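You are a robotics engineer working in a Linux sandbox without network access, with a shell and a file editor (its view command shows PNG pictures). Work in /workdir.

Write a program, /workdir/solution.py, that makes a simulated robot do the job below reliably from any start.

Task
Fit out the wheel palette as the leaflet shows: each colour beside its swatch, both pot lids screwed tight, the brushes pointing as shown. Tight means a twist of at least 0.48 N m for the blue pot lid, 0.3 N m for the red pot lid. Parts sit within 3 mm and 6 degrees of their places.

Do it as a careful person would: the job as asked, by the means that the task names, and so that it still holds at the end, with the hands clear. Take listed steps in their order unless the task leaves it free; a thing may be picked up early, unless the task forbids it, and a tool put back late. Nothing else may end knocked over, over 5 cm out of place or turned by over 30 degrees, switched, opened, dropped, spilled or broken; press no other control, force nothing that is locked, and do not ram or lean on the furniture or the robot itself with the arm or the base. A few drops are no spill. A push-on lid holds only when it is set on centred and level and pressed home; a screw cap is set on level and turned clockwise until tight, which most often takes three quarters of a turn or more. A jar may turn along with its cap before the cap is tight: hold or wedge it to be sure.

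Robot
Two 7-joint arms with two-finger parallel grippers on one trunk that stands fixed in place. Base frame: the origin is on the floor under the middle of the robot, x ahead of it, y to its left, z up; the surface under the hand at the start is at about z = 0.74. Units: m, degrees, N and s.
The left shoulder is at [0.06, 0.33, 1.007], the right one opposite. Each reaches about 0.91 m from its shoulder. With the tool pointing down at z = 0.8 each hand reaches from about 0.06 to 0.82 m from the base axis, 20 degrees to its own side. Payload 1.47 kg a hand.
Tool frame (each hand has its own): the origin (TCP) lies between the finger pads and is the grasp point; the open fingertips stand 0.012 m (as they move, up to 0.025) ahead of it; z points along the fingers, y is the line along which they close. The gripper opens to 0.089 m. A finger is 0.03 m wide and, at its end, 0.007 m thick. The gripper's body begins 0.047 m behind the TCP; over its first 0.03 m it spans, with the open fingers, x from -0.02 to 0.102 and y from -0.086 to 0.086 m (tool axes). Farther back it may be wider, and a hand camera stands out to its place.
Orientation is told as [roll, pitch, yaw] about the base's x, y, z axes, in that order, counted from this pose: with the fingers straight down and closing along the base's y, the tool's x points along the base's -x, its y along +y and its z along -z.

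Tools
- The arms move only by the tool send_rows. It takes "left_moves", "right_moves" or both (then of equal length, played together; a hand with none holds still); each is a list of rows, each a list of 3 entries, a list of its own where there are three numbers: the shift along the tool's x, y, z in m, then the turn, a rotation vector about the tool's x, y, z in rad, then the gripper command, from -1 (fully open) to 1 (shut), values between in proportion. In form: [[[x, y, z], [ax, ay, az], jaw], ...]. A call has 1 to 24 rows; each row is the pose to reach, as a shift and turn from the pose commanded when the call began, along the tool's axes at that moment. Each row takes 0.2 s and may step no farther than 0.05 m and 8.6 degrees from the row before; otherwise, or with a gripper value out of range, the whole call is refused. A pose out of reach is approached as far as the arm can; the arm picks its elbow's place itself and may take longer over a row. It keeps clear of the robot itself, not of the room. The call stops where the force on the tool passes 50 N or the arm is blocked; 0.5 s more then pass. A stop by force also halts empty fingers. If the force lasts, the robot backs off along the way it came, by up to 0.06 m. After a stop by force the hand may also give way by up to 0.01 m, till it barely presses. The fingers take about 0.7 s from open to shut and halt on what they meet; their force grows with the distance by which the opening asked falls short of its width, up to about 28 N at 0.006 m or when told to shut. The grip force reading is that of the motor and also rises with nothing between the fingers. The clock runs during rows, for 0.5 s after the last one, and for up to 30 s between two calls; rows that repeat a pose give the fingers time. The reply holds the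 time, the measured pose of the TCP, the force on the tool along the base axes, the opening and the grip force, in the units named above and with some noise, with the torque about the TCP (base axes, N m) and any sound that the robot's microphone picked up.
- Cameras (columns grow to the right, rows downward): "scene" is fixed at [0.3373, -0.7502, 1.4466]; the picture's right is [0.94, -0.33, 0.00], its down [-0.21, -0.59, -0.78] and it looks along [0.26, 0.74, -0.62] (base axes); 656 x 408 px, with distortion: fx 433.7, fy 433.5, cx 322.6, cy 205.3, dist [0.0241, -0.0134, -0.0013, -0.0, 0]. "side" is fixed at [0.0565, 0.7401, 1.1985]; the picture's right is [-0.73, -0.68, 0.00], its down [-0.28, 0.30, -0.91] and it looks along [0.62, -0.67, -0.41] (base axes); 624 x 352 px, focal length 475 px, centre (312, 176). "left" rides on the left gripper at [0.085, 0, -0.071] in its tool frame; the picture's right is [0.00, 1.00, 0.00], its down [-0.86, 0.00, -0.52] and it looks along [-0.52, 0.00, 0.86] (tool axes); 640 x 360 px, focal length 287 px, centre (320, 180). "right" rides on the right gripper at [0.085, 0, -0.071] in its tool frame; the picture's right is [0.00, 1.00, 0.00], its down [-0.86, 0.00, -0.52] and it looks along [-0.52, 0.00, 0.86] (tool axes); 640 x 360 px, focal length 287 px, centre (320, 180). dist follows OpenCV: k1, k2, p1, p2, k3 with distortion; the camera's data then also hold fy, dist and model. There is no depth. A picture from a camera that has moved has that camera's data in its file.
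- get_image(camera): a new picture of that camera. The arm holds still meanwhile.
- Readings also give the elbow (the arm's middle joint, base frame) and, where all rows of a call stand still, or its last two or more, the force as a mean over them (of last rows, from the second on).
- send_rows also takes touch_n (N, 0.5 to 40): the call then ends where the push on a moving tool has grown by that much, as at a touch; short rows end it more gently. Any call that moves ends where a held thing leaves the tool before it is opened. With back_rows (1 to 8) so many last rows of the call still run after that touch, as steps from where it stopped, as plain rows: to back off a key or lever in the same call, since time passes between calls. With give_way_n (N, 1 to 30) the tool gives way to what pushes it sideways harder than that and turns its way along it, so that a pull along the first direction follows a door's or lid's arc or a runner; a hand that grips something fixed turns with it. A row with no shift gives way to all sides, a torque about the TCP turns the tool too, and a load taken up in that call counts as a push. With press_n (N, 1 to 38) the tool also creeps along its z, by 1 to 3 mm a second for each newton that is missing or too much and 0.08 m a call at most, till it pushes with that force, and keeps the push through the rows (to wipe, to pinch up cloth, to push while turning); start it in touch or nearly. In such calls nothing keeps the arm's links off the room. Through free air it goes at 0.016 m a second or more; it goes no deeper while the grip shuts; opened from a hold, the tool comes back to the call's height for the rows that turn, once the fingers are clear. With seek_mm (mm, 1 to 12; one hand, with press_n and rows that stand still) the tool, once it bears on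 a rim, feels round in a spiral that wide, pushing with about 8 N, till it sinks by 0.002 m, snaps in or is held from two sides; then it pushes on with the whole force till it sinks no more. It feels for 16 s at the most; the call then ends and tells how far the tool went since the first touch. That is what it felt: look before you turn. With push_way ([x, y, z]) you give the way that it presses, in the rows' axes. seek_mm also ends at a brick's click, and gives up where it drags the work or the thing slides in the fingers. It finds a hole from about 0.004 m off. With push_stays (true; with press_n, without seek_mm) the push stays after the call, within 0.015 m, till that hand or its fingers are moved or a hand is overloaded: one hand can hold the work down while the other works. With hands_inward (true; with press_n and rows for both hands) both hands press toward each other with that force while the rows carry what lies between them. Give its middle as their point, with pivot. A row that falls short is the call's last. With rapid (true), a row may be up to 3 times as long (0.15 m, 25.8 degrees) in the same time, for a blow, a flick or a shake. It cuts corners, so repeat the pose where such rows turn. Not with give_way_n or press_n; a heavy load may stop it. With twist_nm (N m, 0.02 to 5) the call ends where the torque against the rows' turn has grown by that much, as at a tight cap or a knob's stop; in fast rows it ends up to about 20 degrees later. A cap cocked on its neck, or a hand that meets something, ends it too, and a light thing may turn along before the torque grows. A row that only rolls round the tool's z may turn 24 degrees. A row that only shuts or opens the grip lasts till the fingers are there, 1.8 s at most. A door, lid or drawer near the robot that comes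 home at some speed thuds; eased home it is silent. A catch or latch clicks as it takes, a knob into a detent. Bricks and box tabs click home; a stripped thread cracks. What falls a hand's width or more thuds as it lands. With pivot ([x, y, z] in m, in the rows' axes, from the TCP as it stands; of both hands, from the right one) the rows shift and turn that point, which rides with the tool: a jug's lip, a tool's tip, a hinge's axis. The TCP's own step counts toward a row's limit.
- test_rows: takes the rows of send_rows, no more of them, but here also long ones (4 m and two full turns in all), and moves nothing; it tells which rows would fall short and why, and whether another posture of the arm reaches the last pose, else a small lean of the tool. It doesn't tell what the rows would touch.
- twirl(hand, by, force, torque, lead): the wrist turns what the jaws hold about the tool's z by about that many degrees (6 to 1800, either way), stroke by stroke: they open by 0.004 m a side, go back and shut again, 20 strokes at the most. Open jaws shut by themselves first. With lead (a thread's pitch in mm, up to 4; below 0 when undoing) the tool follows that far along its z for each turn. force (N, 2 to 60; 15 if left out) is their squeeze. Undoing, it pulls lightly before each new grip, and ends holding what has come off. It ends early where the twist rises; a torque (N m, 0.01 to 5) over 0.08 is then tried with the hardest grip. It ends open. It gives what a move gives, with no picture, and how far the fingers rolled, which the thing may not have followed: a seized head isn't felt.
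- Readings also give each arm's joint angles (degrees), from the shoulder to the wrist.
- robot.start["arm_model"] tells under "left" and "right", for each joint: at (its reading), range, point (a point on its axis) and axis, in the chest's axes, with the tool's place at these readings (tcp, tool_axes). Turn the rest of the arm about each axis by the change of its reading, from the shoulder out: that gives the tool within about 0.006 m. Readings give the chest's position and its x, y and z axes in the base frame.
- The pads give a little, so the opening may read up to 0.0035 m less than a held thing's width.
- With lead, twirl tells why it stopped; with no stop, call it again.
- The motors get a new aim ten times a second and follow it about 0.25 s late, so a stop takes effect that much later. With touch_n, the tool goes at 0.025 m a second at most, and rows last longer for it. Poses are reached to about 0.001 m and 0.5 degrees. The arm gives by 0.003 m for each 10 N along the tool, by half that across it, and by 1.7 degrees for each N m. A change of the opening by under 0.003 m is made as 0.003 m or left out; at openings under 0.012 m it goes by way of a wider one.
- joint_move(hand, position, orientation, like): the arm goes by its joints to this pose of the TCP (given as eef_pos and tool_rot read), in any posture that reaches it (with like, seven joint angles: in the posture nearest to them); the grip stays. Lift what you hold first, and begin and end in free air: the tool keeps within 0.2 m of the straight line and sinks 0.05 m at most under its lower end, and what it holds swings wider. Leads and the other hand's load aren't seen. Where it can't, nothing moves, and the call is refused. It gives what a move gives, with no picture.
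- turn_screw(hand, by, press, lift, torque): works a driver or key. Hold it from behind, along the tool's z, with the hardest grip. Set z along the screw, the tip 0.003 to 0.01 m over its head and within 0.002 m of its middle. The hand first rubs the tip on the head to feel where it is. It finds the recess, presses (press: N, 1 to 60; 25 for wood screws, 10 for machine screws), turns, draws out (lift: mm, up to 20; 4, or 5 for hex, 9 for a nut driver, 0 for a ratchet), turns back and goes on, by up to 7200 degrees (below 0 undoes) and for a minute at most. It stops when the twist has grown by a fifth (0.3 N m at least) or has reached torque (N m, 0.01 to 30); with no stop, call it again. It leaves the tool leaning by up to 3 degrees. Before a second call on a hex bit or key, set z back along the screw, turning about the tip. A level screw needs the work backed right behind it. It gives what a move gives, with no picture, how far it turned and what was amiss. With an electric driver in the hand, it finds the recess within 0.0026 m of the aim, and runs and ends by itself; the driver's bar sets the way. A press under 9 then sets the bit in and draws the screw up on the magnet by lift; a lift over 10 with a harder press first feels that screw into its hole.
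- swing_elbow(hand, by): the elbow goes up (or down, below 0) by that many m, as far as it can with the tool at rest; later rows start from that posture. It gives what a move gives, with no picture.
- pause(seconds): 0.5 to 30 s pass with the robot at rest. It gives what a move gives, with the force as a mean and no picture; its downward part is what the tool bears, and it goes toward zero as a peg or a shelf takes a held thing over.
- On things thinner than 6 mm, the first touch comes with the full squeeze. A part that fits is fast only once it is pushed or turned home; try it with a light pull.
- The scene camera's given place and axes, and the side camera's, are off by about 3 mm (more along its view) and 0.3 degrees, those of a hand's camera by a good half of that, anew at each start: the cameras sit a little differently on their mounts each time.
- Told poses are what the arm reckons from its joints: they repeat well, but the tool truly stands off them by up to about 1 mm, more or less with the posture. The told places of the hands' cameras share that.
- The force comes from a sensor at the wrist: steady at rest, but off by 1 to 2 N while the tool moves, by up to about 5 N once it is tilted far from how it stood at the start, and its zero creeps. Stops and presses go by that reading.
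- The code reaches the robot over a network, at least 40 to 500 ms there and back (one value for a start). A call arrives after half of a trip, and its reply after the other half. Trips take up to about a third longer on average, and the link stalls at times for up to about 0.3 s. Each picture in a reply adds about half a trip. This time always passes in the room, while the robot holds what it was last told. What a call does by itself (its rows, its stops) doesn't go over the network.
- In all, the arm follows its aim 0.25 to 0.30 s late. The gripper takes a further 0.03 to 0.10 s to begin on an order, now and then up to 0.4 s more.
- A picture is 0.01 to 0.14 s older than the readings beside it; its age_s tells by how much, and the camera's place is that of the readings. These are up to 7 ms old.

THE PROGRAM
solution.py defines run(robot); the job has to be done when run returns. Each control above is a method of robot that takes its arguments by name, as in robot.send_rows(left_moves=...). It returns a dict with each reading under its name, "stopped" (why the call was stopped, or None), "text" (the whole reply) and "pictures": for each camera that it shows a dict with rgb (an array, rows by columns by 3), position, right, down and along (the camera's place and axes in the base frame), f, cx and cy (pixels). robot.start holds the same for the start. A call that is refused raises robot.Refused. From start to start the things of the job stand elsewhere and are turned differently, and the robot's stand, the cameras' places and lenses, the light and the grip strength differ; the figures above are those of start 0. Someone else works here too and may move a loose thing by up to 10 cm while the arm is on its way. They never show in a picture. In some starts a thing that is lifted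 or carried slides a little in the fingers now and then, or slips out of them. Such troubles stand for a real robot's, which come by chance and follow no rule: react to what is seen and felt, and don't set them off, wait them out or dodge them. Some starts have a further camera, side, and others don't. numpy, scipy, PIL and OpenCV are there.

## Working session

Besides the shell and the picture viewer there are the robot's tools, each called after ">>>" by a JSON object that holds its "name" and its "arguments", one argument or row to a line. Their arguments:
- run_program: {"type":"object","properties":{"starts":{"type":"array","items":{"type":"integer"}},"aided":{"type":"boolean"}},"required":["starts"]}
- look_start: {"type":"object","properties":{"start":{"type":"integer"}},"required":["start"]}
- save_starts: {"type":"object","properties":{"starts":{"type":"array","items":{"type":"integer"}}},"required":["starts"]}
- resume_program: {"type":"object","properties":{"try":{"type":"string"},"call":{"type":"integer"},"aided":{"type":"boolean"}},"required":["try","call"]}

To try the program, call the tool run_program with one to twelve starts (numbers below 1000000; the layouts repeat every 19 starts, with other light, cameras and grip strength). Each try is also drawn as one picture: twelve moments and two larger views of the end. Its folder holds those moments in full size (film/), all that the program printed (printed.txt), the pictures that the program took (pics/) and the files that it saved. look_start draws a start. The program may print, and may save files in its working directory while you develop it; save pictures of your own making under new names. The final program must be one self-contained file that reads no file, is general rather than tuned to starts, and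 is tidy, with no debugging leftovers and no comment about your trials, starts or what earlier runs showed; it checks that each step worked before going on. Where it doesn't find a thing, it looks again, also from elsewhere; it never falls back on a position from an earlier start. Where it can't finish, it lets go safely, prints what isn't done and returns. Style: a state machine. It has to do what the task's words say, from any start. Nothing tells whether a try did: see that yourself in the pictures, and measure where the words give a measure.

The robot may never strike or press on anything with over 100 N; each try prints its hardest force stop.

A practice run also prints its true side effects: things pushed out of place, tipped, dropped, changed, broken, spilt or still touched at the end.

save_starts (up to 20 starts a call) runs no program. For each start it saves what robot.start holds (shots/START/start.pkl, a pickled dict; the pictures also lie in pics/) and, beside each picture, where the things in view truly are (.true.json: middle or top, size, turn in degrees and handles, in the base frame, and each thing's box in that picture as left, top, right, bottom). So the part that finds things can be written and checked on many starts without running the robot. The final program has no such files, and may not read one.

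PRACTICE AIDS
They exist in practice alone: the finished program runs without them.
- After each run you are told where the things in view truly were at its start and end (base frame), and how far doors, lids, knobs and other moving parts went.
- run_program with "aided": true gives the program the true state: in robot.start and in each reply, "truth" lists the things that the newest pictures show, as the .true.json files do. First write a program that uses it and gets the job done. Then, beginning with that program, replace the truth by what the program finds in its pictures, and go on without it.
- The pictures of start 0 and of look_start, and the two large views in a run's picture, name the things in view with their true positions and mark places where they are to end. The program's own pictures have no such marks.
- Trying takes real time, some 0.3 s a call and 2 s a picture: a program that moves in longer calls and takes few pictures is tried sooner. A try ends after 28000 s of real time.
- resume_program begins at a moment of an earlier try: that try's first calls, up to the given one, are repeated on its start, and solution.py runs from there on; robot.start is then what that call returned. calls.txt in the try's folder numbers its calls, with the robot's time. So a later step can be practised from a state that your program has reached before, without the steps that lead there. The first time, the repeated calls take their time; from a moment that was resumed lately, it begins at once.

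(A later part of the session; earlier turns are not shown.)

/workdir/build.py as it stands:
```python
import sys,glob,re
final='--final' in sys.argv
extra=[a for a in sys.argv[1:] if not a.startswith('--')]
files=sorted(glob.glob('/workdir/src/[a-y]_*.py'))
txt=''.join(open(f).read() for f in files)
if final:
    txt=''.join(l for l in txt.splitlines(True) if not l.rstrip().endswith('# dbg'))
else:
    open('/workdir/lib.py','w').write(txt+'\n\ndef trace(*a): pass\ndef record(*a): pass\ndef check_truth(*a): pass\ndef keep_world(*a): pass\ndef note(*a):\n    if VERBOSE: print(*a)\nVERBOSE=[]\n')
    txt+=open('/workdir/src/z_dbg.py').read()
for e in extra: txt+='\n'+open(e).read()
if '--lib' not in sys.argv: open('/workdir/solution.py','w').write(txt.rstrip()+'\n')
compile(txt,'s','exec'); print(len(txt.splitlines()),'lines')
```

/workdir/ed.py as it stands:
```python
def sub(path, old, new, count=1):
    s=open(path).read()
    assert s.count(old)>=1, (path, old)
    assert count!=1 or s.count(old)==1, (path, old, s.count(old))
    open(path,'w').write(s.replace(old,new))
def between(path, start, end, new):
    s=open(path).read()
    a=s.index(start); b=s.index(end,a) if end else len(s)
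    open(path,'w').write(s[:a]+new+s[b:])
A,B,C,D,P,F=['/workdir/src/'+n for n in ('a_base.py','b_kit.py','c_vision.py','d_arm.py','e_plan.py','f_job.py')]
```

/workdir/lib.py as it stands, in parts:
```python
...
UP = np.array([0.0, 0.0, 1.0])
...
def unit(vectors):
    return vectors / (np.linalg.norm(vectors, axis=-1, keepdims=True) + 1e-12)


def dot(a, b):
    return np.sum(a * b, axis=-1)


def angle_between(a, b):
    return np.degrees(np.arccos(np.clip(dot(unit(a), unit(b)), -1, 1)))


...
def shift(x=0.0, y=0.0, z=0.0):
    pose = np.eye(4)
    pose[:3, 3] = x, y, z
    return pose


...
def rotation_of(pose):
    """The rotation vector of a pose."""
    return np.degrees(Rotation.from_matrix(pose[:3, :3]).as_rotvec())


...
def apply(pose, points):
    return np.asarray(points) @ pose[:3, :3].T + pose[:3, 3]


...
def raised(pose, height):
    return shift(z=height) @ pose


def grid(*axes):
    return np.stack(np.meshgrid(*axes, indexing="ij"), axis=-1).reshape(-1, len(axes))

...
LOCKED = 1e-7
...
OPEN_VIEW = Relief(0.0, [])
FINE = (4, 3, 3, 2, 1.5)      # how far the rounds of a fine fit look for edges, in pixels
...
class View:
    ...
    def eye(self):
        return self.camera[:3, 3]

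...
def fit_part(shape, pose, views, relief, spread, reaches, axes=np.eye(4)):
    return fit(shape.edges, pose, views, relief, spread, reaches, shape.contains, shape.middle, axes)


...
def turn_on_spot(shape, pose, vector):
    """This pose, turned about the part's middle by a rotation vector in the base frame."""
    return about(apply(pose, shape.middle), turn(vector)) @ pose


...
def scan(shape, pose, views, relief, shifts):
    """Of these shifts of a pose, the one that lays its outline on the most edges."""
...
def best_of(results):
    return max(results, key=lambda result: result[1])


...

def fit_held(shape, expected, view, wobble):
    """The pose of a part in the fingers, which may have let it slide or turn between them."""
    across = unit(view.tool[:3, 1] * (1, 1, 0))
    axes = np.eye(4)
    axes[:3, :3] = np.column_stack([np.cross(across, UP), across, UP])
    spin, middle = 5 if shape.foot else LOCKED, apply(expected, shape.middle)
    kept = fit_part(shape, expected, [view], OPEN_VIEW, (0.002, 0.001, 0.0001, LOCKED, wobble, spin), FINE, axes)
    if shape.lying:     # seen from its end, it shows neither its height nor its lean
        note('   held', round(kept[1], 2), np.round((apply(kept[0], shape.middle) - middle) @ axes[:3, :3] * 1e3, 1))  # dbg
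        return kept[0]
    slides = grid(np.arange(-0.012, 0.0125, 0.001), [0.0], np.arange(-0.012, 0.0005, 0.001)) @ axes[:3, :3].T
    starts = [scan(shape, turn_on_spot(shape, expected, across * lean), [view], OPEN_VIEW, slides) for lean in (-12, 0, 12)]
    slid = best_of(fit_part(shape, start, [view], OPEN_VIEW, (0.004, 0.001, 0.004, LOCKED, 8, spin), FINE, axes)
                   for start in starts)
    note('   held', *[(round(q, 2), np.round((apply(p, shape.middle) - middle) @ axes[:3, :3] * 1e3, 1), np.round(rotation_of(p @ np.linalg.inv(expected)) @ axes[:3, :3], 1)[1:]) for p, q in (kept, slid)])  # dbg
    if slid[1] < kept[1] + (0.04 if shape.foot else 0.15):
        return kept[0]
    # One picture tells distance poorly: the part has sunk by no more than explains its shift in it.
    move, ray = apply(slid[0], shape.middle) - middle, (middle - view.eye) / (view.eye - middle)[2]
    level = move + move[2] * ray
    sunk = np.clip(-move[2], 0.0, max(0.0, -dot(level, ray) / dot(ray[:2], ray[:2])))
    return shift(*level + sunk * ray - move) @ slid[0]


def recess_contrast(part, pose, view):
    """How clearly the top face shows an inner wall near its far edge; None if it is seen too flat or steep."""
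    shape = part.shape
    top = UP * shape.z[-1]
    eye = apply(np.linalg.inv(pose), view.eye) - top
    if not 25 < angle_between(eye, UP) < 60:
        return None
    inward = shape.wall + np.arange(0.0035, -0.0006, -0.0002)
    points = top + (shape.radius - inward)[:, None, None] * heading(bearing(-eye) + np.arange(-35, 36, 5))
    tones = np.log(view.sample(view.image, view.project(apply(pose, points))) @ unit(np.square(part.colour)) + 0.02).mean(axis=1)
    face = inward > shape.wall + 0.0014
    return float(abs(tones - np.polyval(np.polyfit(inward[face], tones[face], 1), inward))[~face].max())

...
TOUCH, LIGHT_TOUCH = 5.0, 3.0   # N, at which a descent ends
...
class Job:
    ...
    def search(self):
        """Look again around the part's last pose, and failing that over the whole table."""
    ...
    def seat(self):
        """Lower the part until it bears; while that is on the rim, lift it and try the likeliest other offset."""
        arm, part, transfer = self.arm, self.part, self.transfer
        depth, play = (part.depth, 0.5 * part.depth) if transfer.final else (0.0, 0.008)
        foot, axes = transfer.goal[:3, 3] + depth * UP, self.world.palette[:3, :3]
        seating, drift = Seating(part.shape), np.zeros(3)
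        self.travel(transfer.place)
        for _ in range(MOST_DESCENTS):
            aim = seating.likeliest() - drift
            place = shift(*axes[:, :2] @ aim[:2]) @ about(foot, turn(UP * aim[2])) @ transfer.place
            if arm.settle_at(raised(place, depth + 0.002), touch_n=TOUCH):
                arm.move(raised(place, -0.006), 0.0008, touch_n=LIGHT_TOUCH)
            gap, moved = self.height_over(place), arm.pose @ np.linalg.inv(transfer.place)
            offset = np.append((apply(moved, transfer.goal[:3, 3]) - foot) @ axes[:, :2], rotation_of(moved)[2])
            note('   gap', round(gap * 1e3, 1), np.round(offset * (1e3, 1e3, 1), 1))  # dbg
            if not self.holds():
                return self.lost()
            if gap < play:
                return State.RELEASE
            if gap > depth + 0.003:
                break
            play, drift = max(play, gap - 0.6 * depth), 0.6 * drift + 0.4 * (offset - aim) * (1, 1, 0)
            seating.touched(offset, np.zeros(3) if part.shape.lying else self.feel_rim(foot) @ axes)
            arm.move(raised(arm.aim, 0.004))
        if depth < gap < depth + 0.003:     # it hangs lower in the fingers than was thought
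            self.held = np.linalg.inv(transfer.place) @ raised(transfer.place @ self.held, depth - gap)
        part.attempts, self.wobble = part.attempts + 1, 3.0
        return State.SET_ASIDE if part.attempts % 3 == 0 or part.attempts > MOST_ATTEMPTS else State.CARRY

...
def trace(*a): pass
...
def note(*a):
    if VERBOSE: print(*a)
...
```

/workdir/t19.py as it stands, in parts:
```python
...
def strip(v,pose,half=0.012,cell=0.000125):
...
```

View /workdir/v/m.png

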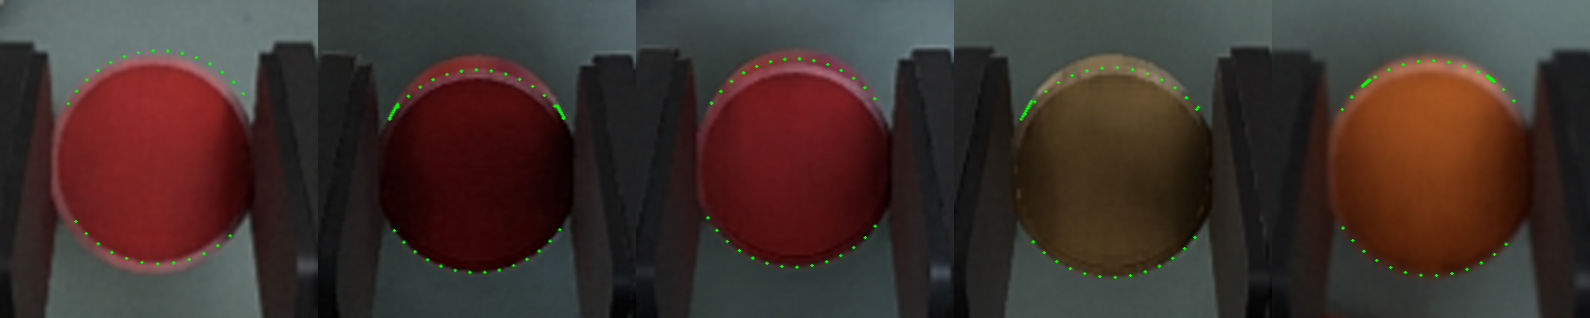

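```bash
cd /workdir && cat > e5.py <<'E'
from ed import *
between(C,'def fit_held(','def recess_contrast(','''def fit_held(shape, expected, view, wobble):
    """The pose of a part in the fingers, which may have let it slide or turn between them."""
    across = unit(view.tool[:3, 1] * (1, 1, 0))
    axes = np.eye(4)
    axes[:3, :3] = np.column_stack([np.cross(across, UP), across, UP])
    spin, middle = 5 if shape.foot else LOCKED, apply(expected, shape.middle)
    kept = fit_part(shape, expected, [view], OPEN_VIEW, (0.002, 0.001, 0.0001, LOCKED, wobble, spin), FINE, axes)
    if shape.lying:
        note('   held', round(kept[1], 2), np.round((apply(kept[0], shape.middle) - middle) @ axes[:3, :3] * 1e3, 1))  # dbg
        return kept[0]

    # Seen from straight above, a flat part shows neither its height nor its lean.
    ray = (middle - view.eye) / (view.eye - middle)[2]
    free = 1.0 if shape.foot or angle_between(ray, -UP) > 22 else LOCKED
    slides = grid(np.arange(-12, 13) / 1000, [0.0], free * np.arange(-12, 1) / 1000) @ axes[:3, :3].T
    leans = [turn_on_spot(shape, expected, free * lean * across) for lean in (-12, 0, 12)]
    spread = 0.004, 0.001, free * 0.004, LOCKED, free * 8, spin
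    slid = best_of(fit_part(shape, scan(shape, lean, [view], OPEN_VIEW, slides), [view], OPEN_VIEW, spread, FINE, axes)
                   for lean in leans)
    note('   held', *[(round(q, 2), np.round((apply(p, shape.middle) - middle) @ axes[:3, :3] * 1e3, 1), np.round(rotation_of(p @ np.linalg.inv(expected)) @ axes[:3, :3], 1)[1:]) for p, q in (kept, slid)])  # dbg
    if slid[1] < kept[1] + (0.04 if shape.foot else 0.15):
        return kept[0]

    # One picture tells distance poorly: the part has sunk by no more than explains its shift in it.
    move = apply(slid[0], shape.middle) - middle
    level = move + move[2] * ray
    sunk = np.clip(-move[2], 0.0, max(0.0, -dot(level, ray) / (dot(ray[:2], ray[:2]) + 1e-9)))
    return shift(*level + sunk * ray - move) @ slid[0]


''')
sub(F,"arm.move(raised(place, -0.006), 0.0008, touch_n=LIGHT_TOUCH)","arm.move(raised(place, -0.012), 0.0008, touch_n=LIGHT_TOUCH)")
E
python e5.py; cat runs/021*/trace.txt | grep -oi "thud[a-z ]*\|crack[a-z ]*\|click[a-z ]*\|'sound[^}]*\|heard[^}]*" | sort | uniq -c; cat runs/021*/trace.txt | grep -o 'stopped in row [0-9]* (\w* hand):[^;]*' | sed -E 's/row [0-9]+ \(\w+ hand\)//; s/[0-9.]+/N/g' | cut -c1-90 | sort | uniq -c; python - <<'E'
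import re,glob,numpy as np
for run in sorted(glob.glob('/workdir/runs/021*')):
    best=[]
    for l in open(run+'/trace.txt'):
        if l[:1].isupper(): s=l.strip()
        m=re.search(r' F\[(.*?)\]',l)
        if m: best.append((round(float(np.linalg.norm(eval(m[1]))),1),s))
    o=sorted((b for b in best if not b[1].startswith('TURN')),reverse=True)[:2]
    print(run[-7:],max(best),o)
E
```

```text
    315 stopped in : the force on the tool changed by as much as was asked
     43 stopped in : the torque grew by the amount asked
start59 (4.1, 'SEAT teal cake') [(4.1, 'SEAT teal cake'), (1.5, 'CARRY red pot')]
start60 (5.0, 'SEAT beige cake') [(5.0, 'SEAT beige cake'), (4.7, 'SEAT beige cake')]
start61 (4.6, 'TURN_LID red lid') [(4.5, 'SEAT beige cake'), (4.3, 'SEAT blue pot')]
start62 (2.7, 'TURN_LID red lid') [(2.1, 'SEAT black brush'), (2.0, 'RELEASE brown cake')]
start63 (4.8, 'SEAT purple cake') [(4.8, 'SEAT purple cake'), (3.2, 'SEAT purple cake')]
start64 (4.0, 'SEAT teal cake') [(4.0, 'SEAT teal cake'), (3.9, 'SEAT grey cake')]
start65 (4.1, 'SEAT green cake') [(4.1, 'SEAT green cake'), (3.8, 'SEAT yellow cake')]
start66 (4.7, 'SEAT pink cake') [(4.7, 'SEAT pink cake'), (3.6, 'SEAT purple cake')]
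start67 (4.7, 'SEAT red pot') [(4.7, 'SEAT red pot'), (4.2, 'SEAT teal cake')]
start68 (6.9, 'SEAT beige cake') [(6.9, 'SEAT beige cake'), (3.8, 'SEAT red pot')]
start69 (4.4, 'SEAT red pot') [(4.4, 'SEAT red pot'), (4.2, 'SEAT red pot')]
start70 (3.2, 'SEAT red cake') [(3.2, 'SEAT red cake'), (3.1, 'SEAT red cake')]
```

```bash
cd /workdir && cp -r src old/src_v5 && python build.py x_drop.py
```

```text
1881 lines
```

>>> {"name": "run_program", "arguments": {
  "starts": [4,6,8,13,17,18],
  "aided": true
}}

```text
start 4: the program ran to its end; ended at 2158 s after 949 calls; force stops 0; side effects: none; picture: runs/022_start4/film.png
truly, at the start (base frame, m): wheel palette middle [0.623, -0.2, 0.765], turned -90.0 degrees; green colour cake middle [0.544, 0.158, 0.756], turned -111.0 degrees; pink colour cake middle [0.468, -0.019, 0.756], turned 24.0 degrees; black colour cake middle [0.359, 0.171, 0.748], turned 122.0 degrees; yellow colour cake middle [0.667, 0.096, 0.756], turned -130.0 degrees; blue colour cake middle [0.563, 0.089, 0.756], turned 90.0 degrees; brown colour cake middle [0.563, 0.023, 0.756], turned 90.0 degrees; red colour cake middle [0.685, 0.204, 0.753], turned 136.0 degrees; grey colour cake middle [0.755, 0.201, 0.754], turned 130.0 degrees; teal colour cake middle [0.659, 0.038, 0.756], turned -2.0 degrees; orange colour cake middle [0.619, 0.167, 0.756], turned -40.0 degrees; beige colour cake middle [0.726, 0.103, 0.756], turned 118.0 degrees; purple colour cake middle [0.742, 0.026, 0.756], turned 131.0 degrees; mixing cup middle [0.728, -0.56, 0.759], turned 90.0 degrees; masking tape roll middle [0.613, -0.578, 0.757], turned 133.0 degrees; blue water pot middle [0.728, -0.413, 0.77], turned -90.0 degrees
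truly, at the end (base frame, m): wheel palette middle [0.623, -0.2, 0.765], turned -90.0 degrees; green colour cake middle [0.551, -0.1, 0.77], turned -128.0 degrees; pink colour cake middle [0.623, -0.224, 0.77], turned 21.0 degrees; black colour cake middle [0.695, -0.1, 0.77], turned 81.0 degrees; yellow colour cake middle [0.706, -0.142, 0.77], turned -80.0 degrees; blue colour cake middle [0.551, -0.183, 0.77], turned 65.0 degrees; brown colour cake middle [0.623, -0.058, 0.77], turned 80.0 degrees; red colour cake middle [0.665, -0.213, 0.77], turned 126.0 degrees; grey colour cake middle [0.665, -0.07, 0.77], turned 31.0 degrees; teal colour cake middle [0.581, -0.111, 0.777], turned 172.0 degrees; orange colour cake middle [0.695, -0.183, 0.77], turned -15.0 degrees; beige colour cake middle [0.582, -0.07, 0.77], turned 57.0 degrees; purple colour cake middle [0.582, -0.214, 0.77], turned 125.0 degrees; mixing cup middle [0.624, -0.141, 0.773], turned 155.0 degrees; masking tape roll middle [0.623, -0.278, 0.771], turned 172.0 degrees; blue water pot middle [0.695, -0.278, 0.784], turned -91.0 degrees
Not done: teal cake

start 6: the program ran to its end; ended at 1350 s after 686 calls; force stops 0; side effects: none; picture: runs/022_start6/film.png
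truly, at the start (base frame, m): wheel palette middle [0.626, 0.008, 0.765], turned -90.0 degrees; green colour cake middle [0.448, 0.258, 0.756], turned -5.0 degrees; pink colour cake middle [0.512, 0.347, 0.756], turned -120.0 degrees; black colour cake middle [0.454, 0.165, 0.756], turned -167.0 degrees; yellow colour cake middle [0.752, 0.39, 0.756], turned -20.0 degrees; blue colour cake middle [0.59, 0.282, 0.756], turned 8.0 degrees; brown colour cake middle [0.567, 0.231, 0.756], turned 90.0 degrees; red colour cake middle [0.695, 0.302, 0.756], turned 92.0 degrees; grey colour cake middle [0.636, 0.308, 0.756], turned 89.0 degrees; teal colour cake middle [0.665, 0.245, 0.756], turned 132.0 degrees; orange colour cake middle [0.697, 0.39, 0.756], turned -103.0 degrees; beige colour cake middle [0.592, 0.357, 0.756], turned 179.0 degrees; purple colour cake middle [0.726, 0.245, 0.756], turned 91.0 degrees; mixing cup middle [0.729, -0.352, 0.759], turned 90.0 degrees; masking tape roll middle [0.43, -0.161, 0.754], turned -30.0 degrees; blue water pot middle [0.73, -0.205, 0.77], turned -90.0 degrees
truly, at the end (base frame, m): wheel palette middle [0.625, 0.008, 0.765], turned -90.0 degrees; green colour cake middle [0.554, 0.108, 0.77], turned -21.0 degrees; pink colour cake middle [0.625, -0.017, 0.77], turned -151.0 degrees; black colour cake middle [0.698, 0.107, 0.77], turned -46.0 degrees; yellow colour cake middle [0.708, 0.065, 0.77], turned -6.0 degrees; blue colour cake middle [0.554, 0.025, 0.77], turned 40.0 degrees; brown colour cake middle [0.627, 0.149, 0.77], turned 36.0 degrees; red colour cake middle [0.666, -0.006, 0.77], turned 67.0 degrees; grey colour cake middle [0.667, 0.138, 0.77], turned 108.0 degrees; teal colour cake middle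 [0.543, 0.067, 0.77], turned 132.0 degrees; orange colour cake middle [0.697, 0.025, 0.77], turned 131.0 degrees; beige colour cake middle [0.584, 0.138, 0.77], turned 144.0 degrees; purple colour cake middle [0.584, -0.006, 0.77], turned 29.0 degrees; mixing cup middle [0.625, 0.066, 0.773], turned 145.0 degrees; masking tape roll middle [0.625, -0.07, 0.771], turned 139.0 degrees; blue water pot middle [0.697, -0.07, 0.784], turned -2.0 degrees
The palette is fitted out.

start 8: the program ran to its end; ended at 2733 s after 1320 calls; force stops 0; side effects: none; picture: runs/022_start8/film.png
truly, at the start (base frame, m): wheel palette middle [0.648, -0.041, 0.765], turned 86.0 degrees; green colour cake middle [0.549, 0.353, 0.753], turned 88.0 degrees; pink colour cake middle [0.437, 0.285, 0.754], turned -158.0 degrees; black colour cake middle [0.373, 0.123, 0.748], turned -146.0 degrees; yellow colour cake middle [0.573, 0.253, 0.756], turned -132.0 degrees; blue colour cake middle [0.696, 0.356, 0.752], turned 158.0 degrees; brown colour cake middle [0.563, 0.173, 0.756], turned 90.0 degrees; red colour cake middle [0.772, 0.334, 0.753], turned 99.0 degrees; grey colour cake middle [0.605, 0.316, 0.756], turned 82.0 degrees; teal colour cake middle [0.633, 0.173, 0.756], turned 90.0 degrees; orange colour cake middle [0.755, 0.208, 0.756], turned 100.0 degrees; beige colour cake middle [0.653, 0.295, 0.756], turned 85.0 degrees; purple colour cake middle [0.703, 0.173, 0.756], turned 90.0 degrees; mixing cup middle [0.729, -0.441, 0.759], turned -97.0 degrees; masking tape roll middle [0.426, -0.225, 0.753], turned 164.0 degrees; blue water pot middle [0.728, -0.263, 0.77], turned -90.0 degrees
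truly, at the end (base frame, m): wheel palette middle [0.648, -0.041, 0.765], turned 86.0 degrees; green colour cake middle [0.713, -0.145, 0.77], turned 93.0 degrees; pink colour cake middle [0.65, -0.015, 0.77], turned 142.0 degrees; black colour cake middle [0.57, -0.135, 0.77], turned 180.0 degrees; yellow colour cake middle [0.561, -0.093, 0.77], turned -161.0 degrees; blue colour cake middle [0.719, -0.062, 0.77], turned 4.0 degrees; brown colour cake middle [0.638, -0.182, 0.77], turned 80.0 degrees; red colour cake middle [0.608, -0.025, 0.77], turned 21.0 degrees; grey colour cake middle [0.597, -0.167, 0.77], turned 127.0 degrees; teal colour cake middle [0.727, -0.104, 0.77], turned 125.0 degrees; orange colour cake middle [0.575, -0.052, 0.77], turned 89.0 degrees; beige colour cake middle [0.681, -0.173, 0.77], turned -10.0 degrees; purple colour cake middle [0.69, -0.03, 0.77], turned 156.0 degrees; mixing cup middle [0.644, -0.098, 0.773], turned -58.0 degrees; masking tape roll middle [0.653, 0.037, 0.771], turned -31.0 degrees; blue water pot middle [0.581, 0.042, 0.784], turned -95.0 degrees
Not done: red brush, black brush

start 13: the program ran to its end; ended at 2504 s after 1385 calls; force stops 0; side effects: none; picture: runs/022_start13/film.png
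truly, at the start (base frame, m): wheel palette middle [0.623, -0.1, 0.765], turned -90.0 degrees; green colour cake middle [0.359, 0.043, 0.748], turned -9.0 degrees; pink colour cake middle [0.412, 0.043, 0.748], turned 178.0 degrees; black colour cake middle [0.465, 0.067, 0.756], turned 3.0 degrees; yellow colour cake middle [0.573, 0.284, 0.756], turned 170.0 degrees; blue colour cake middle [0.563, 0.189, 0.756], turned 90.0 degrees; brown colour cake middle [0.579, 0.104, 0.756], turned -121.0 degrees; red colour cake middle [0.631, 0.304, 0.753], turned 125.0 degrees; grey colour cake middle [0.659, 0.205, 0.756], turned -26.0 degrees; teal colour cake middle [0.633, 0.123, 0.756], turned 90.0 degrees; orange colour cake middle [0.729, 0.293, 0.756], turned -41.0 degrees; beige colour cake middle [0.739, 0.181, 0.756], turned 58.0 degrees; purple colour cake middle [0.727, 0.125, 0.756], turned 150.0 degrees; mixing cup middle [0.728, -0.46, 0.759], turned 90.0 degrees; masking tape roll middle [0.436, -0.454, 0.755], turned -101.0 degrees; blue water pot middle [0.728, -0.313, 0.77], turned -90.0 degrees
truly, at the end (base frame, m): wheel palette middle [0.622, -0.098, 0.765], turned -90.0 degrees; green colour cake middle [0.551, 0.002, 0.77], turned -24.0 degrees; pink colour cake middle [0.622, -0.122, 0.77], turned 143.0 degrees; black colour cake middle [0.695, 0.002, 0.77], turned 91.0 degrees; yellow colour cake middle [0.705, -0.04, 0.77], turned -151.0 degrees; blue colour cake middle [0.551, -0.082, 0.77], turned 34.0 degrees; brown colour cake middle [0.623, 0.043, 0.77], turned -126.0 degrees; red colour cake middle [0.664, -0.111, 0.77], turned 41.0 degrees; grey colour cake middle [0.664, 0.032, 0.77], turned 9.0 degrees; teal colour cake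 middle [0.539, -0.04, 0.77], turned 105.0 degrees; orange colour cake middle [0.694, -0.081, 0.77], turned 40.0 degrees; beige colour cake middle [0.582, 0.032, 0.77], turned 38.0 degrees; purple colour cake middle [0.58, -0.112, 0.77], turned 100.0 degrees; mixing cup middle [0.622, -0.143, 0.791], turned -176.0 degrees; masking tape roll middle [0.694, -0.321, 0.757], turned 150.0 degrees; blue water pot middle [0.694, -0.176, 0.784], turned -92.0 degrees
Not done: mixing cup, tape roll

start 17: the program ran to its end; ended at 1681 s after 807 calls; force stops 0; side effects: none; picture: runs/022_start17/film.png
truly, at the start (base frame, m): wheel palette middle [0.673, -0.05, 0.765], turned -90.0 degrees; green colour cake middle [0.509, 0.311, 0.756], turned -166.0 degrees; pink colour cake middle [0.485, 0.093, 0.753], turned 121.0 degrees; black colour cake middle [0.566, 0.283, 0.756], turned -120.0 degrees; yellow colour cake middle [0.649, 0.333, 0.756], turned 27.0 degrees; blue colour cake middle [0.627, 0.223, 0.756], turned -163.0 degrees; brown colour cake middle [0.613, 0.173, 0.756], turned 90.0 degrees; red colour cake middle [0.762, 0.306, 0.756], turned 165.0 degrees; grey colour cake middle [0.707, 0.296, 0.756], turned 124.0 degrees; teal colour cake middle [0.683, 0.173, 0.756], turned 90.0 degrees; orange colour cake middle [0.74, 0.355, 0.753], turned 9.0 degrees; beige colour cake middle [0.778, 0.244, 0.756], turned 143.0 degrees; purple colour cake middle [0.753, 0.173, 0.756], turned 90.0 degrees; mixing cup middle [0.753, -0.447, 0.759], turned -169.0 degrees; masking tape roll middle [0.65, -0.516, 0.749], turned -152.0 degrees; blue water pot middle [0.778, -0.263, 0.77], turned -90.0 degrees
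truly, at the end (base frame, m): wheel palette middle [0.673, -0.05, 0.765], turned -90.0 degrees; green colour cake middle [0.601, 0.049, 0.77], turned 169.0 degrees; pink colour cake middle [0.673, -0.074, 0.77], turned 104.0 degrees; black colour cake middle [0.745, 0.05, 0.77], turned -135.0 degrees; yellow colour cake middle [0.756, 0.008, 0.77], turned 115.0 degrees; blue colour cake middle [0.601, -0.033, 0.77], turned -134.0 degrees; brown colour cake middle [0.673, 0.091, 0.77], turned 5.0 degrees; red colour cake middle [0.714, -0.064, 0.77], turned 75.0 degrees; grey colour cake middle [0.714, 0.08, 0.77], turned -176.0 degrees; teal colour cake middle [0.59, 0.008, 0.77], turned 100.0 degrees; orange colour cake middle [0.744, -0.034, 0.77], turned -134.0 degrees; beige colour cake middle [0.632, 0.08, 0.77], turned 23.0 degrees; purple colour cake middle [0.631, -0.064, 0.77], turned 80.0 degrees; mixing cup middle [0.672, 0.008, 0.773], turned -107.0 degrees; masking tape roll middle [0.673, -0.128, 0.771], turned -36.0 degrees; blue water pot middle [0.745, -0.128, 0.784], turned -91.0 degrees
Not done: black brush

start 18: the program ran to its end; ended at 1848 s after 928 calls; force stops 0; side effects: none; picture: runs/022_start18/film.png
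truly, at the start (base frame, m): wheel palette middle [0.673, -0.05, 0.765], turned -90.0 degrees; green colour cake middle [0.426, 0.047, 0.748], turned -113.0 degrees; pink colour cake middle [0.43, 0.121, 0.748], turned 54.0 degrees; black colour cake middle [0.484, 0.323, 0.753], turned -3.0 degrees; yellow colour cake middle [0.613, 0.305, 0.756], turned 90.0 degrees; blue colour cake middle [0.625, 0.214, 0.756], turned -25.0 degrees; brown colour cake middle [0.729, 0.19, 0.756], turned 80.0 degrees; red colour cake middle [0.692, 0.354, 0.753], turned -110.0 degrees; grey colour cake middle [0.683, 0.239, 0.756], turned 90.0 degrees; teal colour cake middle [0.811, 0.342, 0.756], turned 64.0 degrees; orange colour cake middle [0.753, 0.305, 0.756], turned 90.0 degrees; beige colour cake middle [0.78, 0.248, 0.756], turned -60.0 degrees; purple colour cake middle [0.8, 0.19, 0.756], turned -120.0 degrees; mixing cup middle [0.778, -0.41, 0.759], turned 90.0 degrees; masking tape roll middle [0.674, -0.498, 0.749], turned 159.0 degrees; blue water pot middle [0.778, -0.263, 0.77], turned -90.0 degrees
truly, at the end (base frame, m): wheel palette middle [0.673, -0.05, 0.765], turned -90.0 degrees; green colour cake middle [0.601, 0.049, 0.77], turned -121.0 degrees; pink colour cake middle [0.673, -0.075, 0.77], turned 8.0 degrees; black colour cake middle [0.745, 0.05, 0.77], turned 116.0 degrees; yellow colour cake middle [0.756, 0.008, 0.77], turned -15.0 degrees; blue colour cake middle [0.602, -0.033, 0.77], turned 23.0 degrees; brown colour cake middle [0.674, 0.092, 0.77], turned -128.0 degrees; red colour cake middle [0.715, -0.064, 0.77], turned 171.0 degrees; grey colour cake middle [0.715, 0.081, 0.77], turned 120.0 degrees; teal colour cake middle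 [0.59, 0.008, 0.77], turned -31.0 degrees; orange colour cake middle [0.745, -0.033, 0.77], turned 7.0 degrees; beige colour cake middle [0.631, 0.081, 0.77], turned -176.0 degrees; purple colour cake middle [0.632, -0.063, 0.77], turned -130.0 degrees; mixing cup middle [0.673, 0.009, 0.773], turned 115.0 degrees; masking tape roll middle [0.674, -0.127, 0.771], turned -170.0 degrees; blue water pot middle [0.745, -0.127, 0.784], turned -90.0 degrees
Not done: black brush
```

```bash
cd /workdir && python an.py 022 | sed 's/P DROP LOST/D/g; s/ lid:P a/ lid:/g' | cut -c1-1300
```

```text
022_start4 grip 28  | orange:D S | red:P via0.9 a -0.1 P a 0.0 | pink:D S P S P a -0.1 | purple:D S P a 1.2 | teal:D S P S P S P S P P S P S P S P S P S P S P S P S P S P S P S P S P S P S P S I P S P S P S P S P S I | grey:D S P S P via17.4 a -4.4 S P a ASIDE P via17.3 a -0.1 S P via11.1 a -0.1 S P a 0.3 | beige:P LOST S P a 0.3 | mixing cup:D S P via5.4 a -0.8 S P a 0.2 | blue pot:D S P a -0.0 | red pot:P a 7.7 -0.0 | blue lid: -0.1 R T534:0.64 | red lid: 2.5 2.1 -1.8 R T538:0.42 | tape roll:D S P a 0.1 | red brush:D S P a 0.4 | black brush:P S P a -0.4 I || Not done: teal cake
022_start6 grip 28  | yellow:D S P a 0.2 | orange:D S P a 3.7 0.1 | black:D S P a -0.1 | mixing cup:D S P a -0.1 | blue pot:D S P a -0.1 | red pot:D S P a a 0.2 | blue lid: -0.4 R T532:0.61 | red lid: 0.1 R T536:0.42 | tape roll:D S P a 0.3 | red brush:D S P S P S P S P S P S P a -0.3 | black brush:D S P S P S P S P S P S P a 0.0 I || The palette is fitted out.
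022_start8 grip 28  | red:P via6.1 a 0.3 P a -0.0 | orange:D S P via42.2 a -1.1 S P a 3.7 0.1 | teal:P a 3.9 0.0 | blue:D S | green:P via0.9 a -0.0 P a -0.1 | beige:P via0.0 a -0.2 P a 0.1 | brown:D S P a ASIDE P S P via17.3 a 0.4 S P via14.6 a -1.1 S P a -0.3 | grey:D S P a 0.1 | mixing cup:D S P a ASIDE P via13.4 a 0.1 S P via11.0 a -1.0 S P a ASIDE P via13.4 a 1.0 S P via10.9 a -0.8 S P a 0.1 | red pot:D S P via36.1 a 8.2 ASIDE S P S P P via21.0 a 0.3 S P a -0.1 | blue pot:D S P a -0.3 | red lid: -0.1 R T533:0.42 | blue lid: -0.0 R T535:0.61 | tape roll:D S P a 0.1 | black brush:D S P S P S P S P S P S P S P S P S P S P S P S P S P S P S P S P S P S P S P S P S P S P S P S P S | red brush:P S P S P S P S P S P S P S P S P S P S P S P S P a 19.0 a 18.9 ASIDE S I P S P S P c12.4 a 13.2 a 12.8 ASIDE a -3.9 S I P S P S P S P S P S I || Not done: red brush, black brush
022_start13 grip 29  | insp:found mixing cup   0.7331, -0.0069, 0.7777 , 53, 0.54, 0 | orange:D S P a -0.2 | pink:D S | purple:P a 3.9 3.5 -0.0 | blue:D S P a 0.3 | black:D S P a 0.1 | mixing cup:D S P via21.5 S P S P S P S P S P S P S P S P S P S P S P S P S P S P S P S P S P S P S P S P S | blue pot:D S P a 0.2 | red pot:D S P a a -0.4 P a -0.3 | blue lid:D S P a 0.5 R T535:0.62 | red lid: -0.0 R T537:0.44 | tape roll:D S P a 20.2 20.0 21.2 21.2 20.4 ASIDE a -0.4 P a 18.3 21.2 20.7 18.6 16.8 a a 18.6 18.2 19.1 17.5 18.2 a 17.3 17.2 17.7 18.2 18.2 a 17.2 17.2 17.5 17.4 17.9 ASIDE a 0.4 P a 16.0 15.8 15.2 16.2 17.0 a 15.5 15.2 16.8 17.7 14.7 ASIDE a 0.0 P a 14.9 14.9 15.0 16.8 18.0 a 14.6 14.8 15.4 16.2 17.3 ASIDE a -0.2 P a 16.0 16.1 15.8 16.3 16.2 ASIDE a 0.3 P a 15.3 14.8 15.3 17.0 16.1 a 14.7 15.3 17.6 17.6 15.2 ASIDE a 0.2 I P a 16.7 17.0 17.9 17.5 18.0 ASIDE a 0.1 P a 15.7 15.6 15.4 16.4 16.3 a 14.8 16.1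 16.0 16.5 17.8 ASIDE a 0.2 I | red brush:D S P a 0.6 | black brush:P a 0.2 I || Not done: mixing cup, tape roll
022_start17 grip 28  | yellow:D S P a 0.0 | orange:P c6.5 a -0.3 | red:P c7.0 DROP LOST S P a 0.2 | blue:P a 3.9 4.1 4.3 0.1 | teal:P a 4.0 -0.0 | black:D S P a -0.2 | grey:P a 3.4 0.3 | brown:D S P a -0.2 | mixing cup:D S P a -0.4 | blue pot:D S P a -0.2 | blue lid: -0.1 R T534:0.61 | red lid: 0.3 R T536:0.43 | tape roll:D S P a -0.0 | red brush:D S P a 0.2 | black brush:D S P S P S P S P S P S P S P S P S P S P S P S P S P S P S I P S P S P S P S P S I P S P S P S P S P S I || Not done: black brush
022_start18 grip 28  | yellow:D S P c6.2 a -0.3 | orange:P c6.7 DROP LOST S P via12.4 a 0.3 S P a 0.5 | red:P c6.1 a 0.8 | blue:D S P S P via9.0 S P a -0.2 | grey:P a 3.5 0.2 | brown:D S P via24.6 a -0.7 S P a 0.3 | beige:P a 3.6 -0.1 | mixing cup:D S P S P a -0.0 | blue pot:D S P a 8.2 0.1 | red pot:D S P a a 3.4 | blue lid:D S P a -0.1 R T533:0.66 | red lid: -0.4 R T536:0.42 | tape roll:D S P a 0.1 | red brush:D S P S P S P c6.2 a -0.5 | black brush:D S P S P S P S P S P S P S P S P S P S P S P S P S P S P S I P S P S P S P S P S I P S P S P S P S P S I || Not done: black brush
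```

```bash
cd /workdir; ls; wc -l src/*.py; cat seg.sh; cat x_drop.py
```

```text
an.py
build.py
col.py
crop.py
ds.py
e1.py
e2.py
e3.py
e4.py
e5.py
ed.py
f2.py
fitpal.py
fl.py
geo.py
held.py
kin.py
lib.py
lib0.py
mont.py
old
ov.py
pics
pics.py
q0.json
q1.json
runs
seg.sh
shots
solution.py
src
start0
t1.py
t10.py
t11.py
t12.py
t13.py
t14.py
t15.py
t16.py
t17.py
t18.py
t19.py
t2.py
t20.py
t21.py
t22.py
t23.py
t24.py
t25.py
t26.py
t27.py
t28.py
t29.py
t3.py
t30.py
t31.py
t32.py
t33.py
t34.py
t4.py
t5.py
t6.py
t7.py
t8.py
t9.py
tr.sh
truth.py
v
x_drop.py
x_elbow.py
x_flip.py
x_look.py
   84 src/a_base.py
  308 src/b_kit.py
  556 src/c_vision.py
  188 src/d_arm.py
  226 src/e_plan.py
  443 src/f_job.py
   53 src/z_dbg.py
 1858 total
#!/bin/bash
# seg.sh run 'part' [width] : compact trace of one part, with stops
awk -v p="$2" '/^[A-Z]/{on=index($0,p)>0} on' $1/trace.txt | grep -v '  seed\|flat' | sed -E 's/^ +[0-9.]+ [lr] n.*(stopped in row [0-9]+ \(\w+ hand\):?|touch)(.{0,40}).*/ @\2/; /^ +[0-9.]+ [lr] n/d; s/picture /#/; s/ (left|right)$//' | grep -v "@_n\|@ the push\|@ the twist" | sed "s/ $2//" | sed 's/np.float64//g; s/array//g; s/np\.//g; s/  */ /g; s/[][(),]//g; s/ 0\./ ./g; s/-0\./-./g; s/  */ /g; s/palette/pal/' | tr '\n' '|' | sed 's/|\([A-Z]\)/\n\1/g' | grep -v '^\(CHOOSE\|PLAN\|RELEASE\|GRASP\|CARRY\|LOST\)[a-z ]*|\?$' | sed 's/| sight [a-z]* [a-z]* [^|]*//g' | cut -c1-${3:-220}
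# practice only: lets go of some parts during the carry, to exercise the recovery
DROP_SHARE = {'cake': 0.3, 'cup': 1, 'pot': 0.5, 'lid': 0.5, 'roll': 1, 'brush': 0.5}
def prepare(job):
    rng = np.random.default_rng(int(abs(job.arms[0].pose[:3, 3]).sum() * 1e6) + 1)
    todo = {p for p in job.world.parts if rng.random() < DROP_SHARE[p.name.split()[-1]]}
    note('   drops', [p.name for p in todo])
    follow = Arm.follow
    def dropping(arm, poses, **options):
        if job.held is not None and job.part in todo and len(poses) > 4 and not options and np.hypot(*(poses[-1] - arm.aim)[:2, 3]) > 0.05:
            todo.discard(job.part)
            k = int(rng.integers(0, len(poses) - 1))
            opening = 1 - 2 * (arm.width + 0.012) / FULL_OPENING
            batch = poses[:k + 3][:24]
            rows = [[m.tolist(), np.radians(s).tolist(), 1.0 if i < k else opening] for i, (m, s) in enumerate(difference(arm.aim, p) for p in batch)]
            arm.reply = arm.robot.send_rows(**{f"{arm.side}_moves": rows})
            note('DROP', job.part.name, k, len(poses))
            arm.aim = arm.pose
            follow(arm, [arm.aim])
            arm.reply['stopped'] = 'left the tool'
            return False
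        return follow(arm, poses, **options)
    Arm.follow = dropping
```

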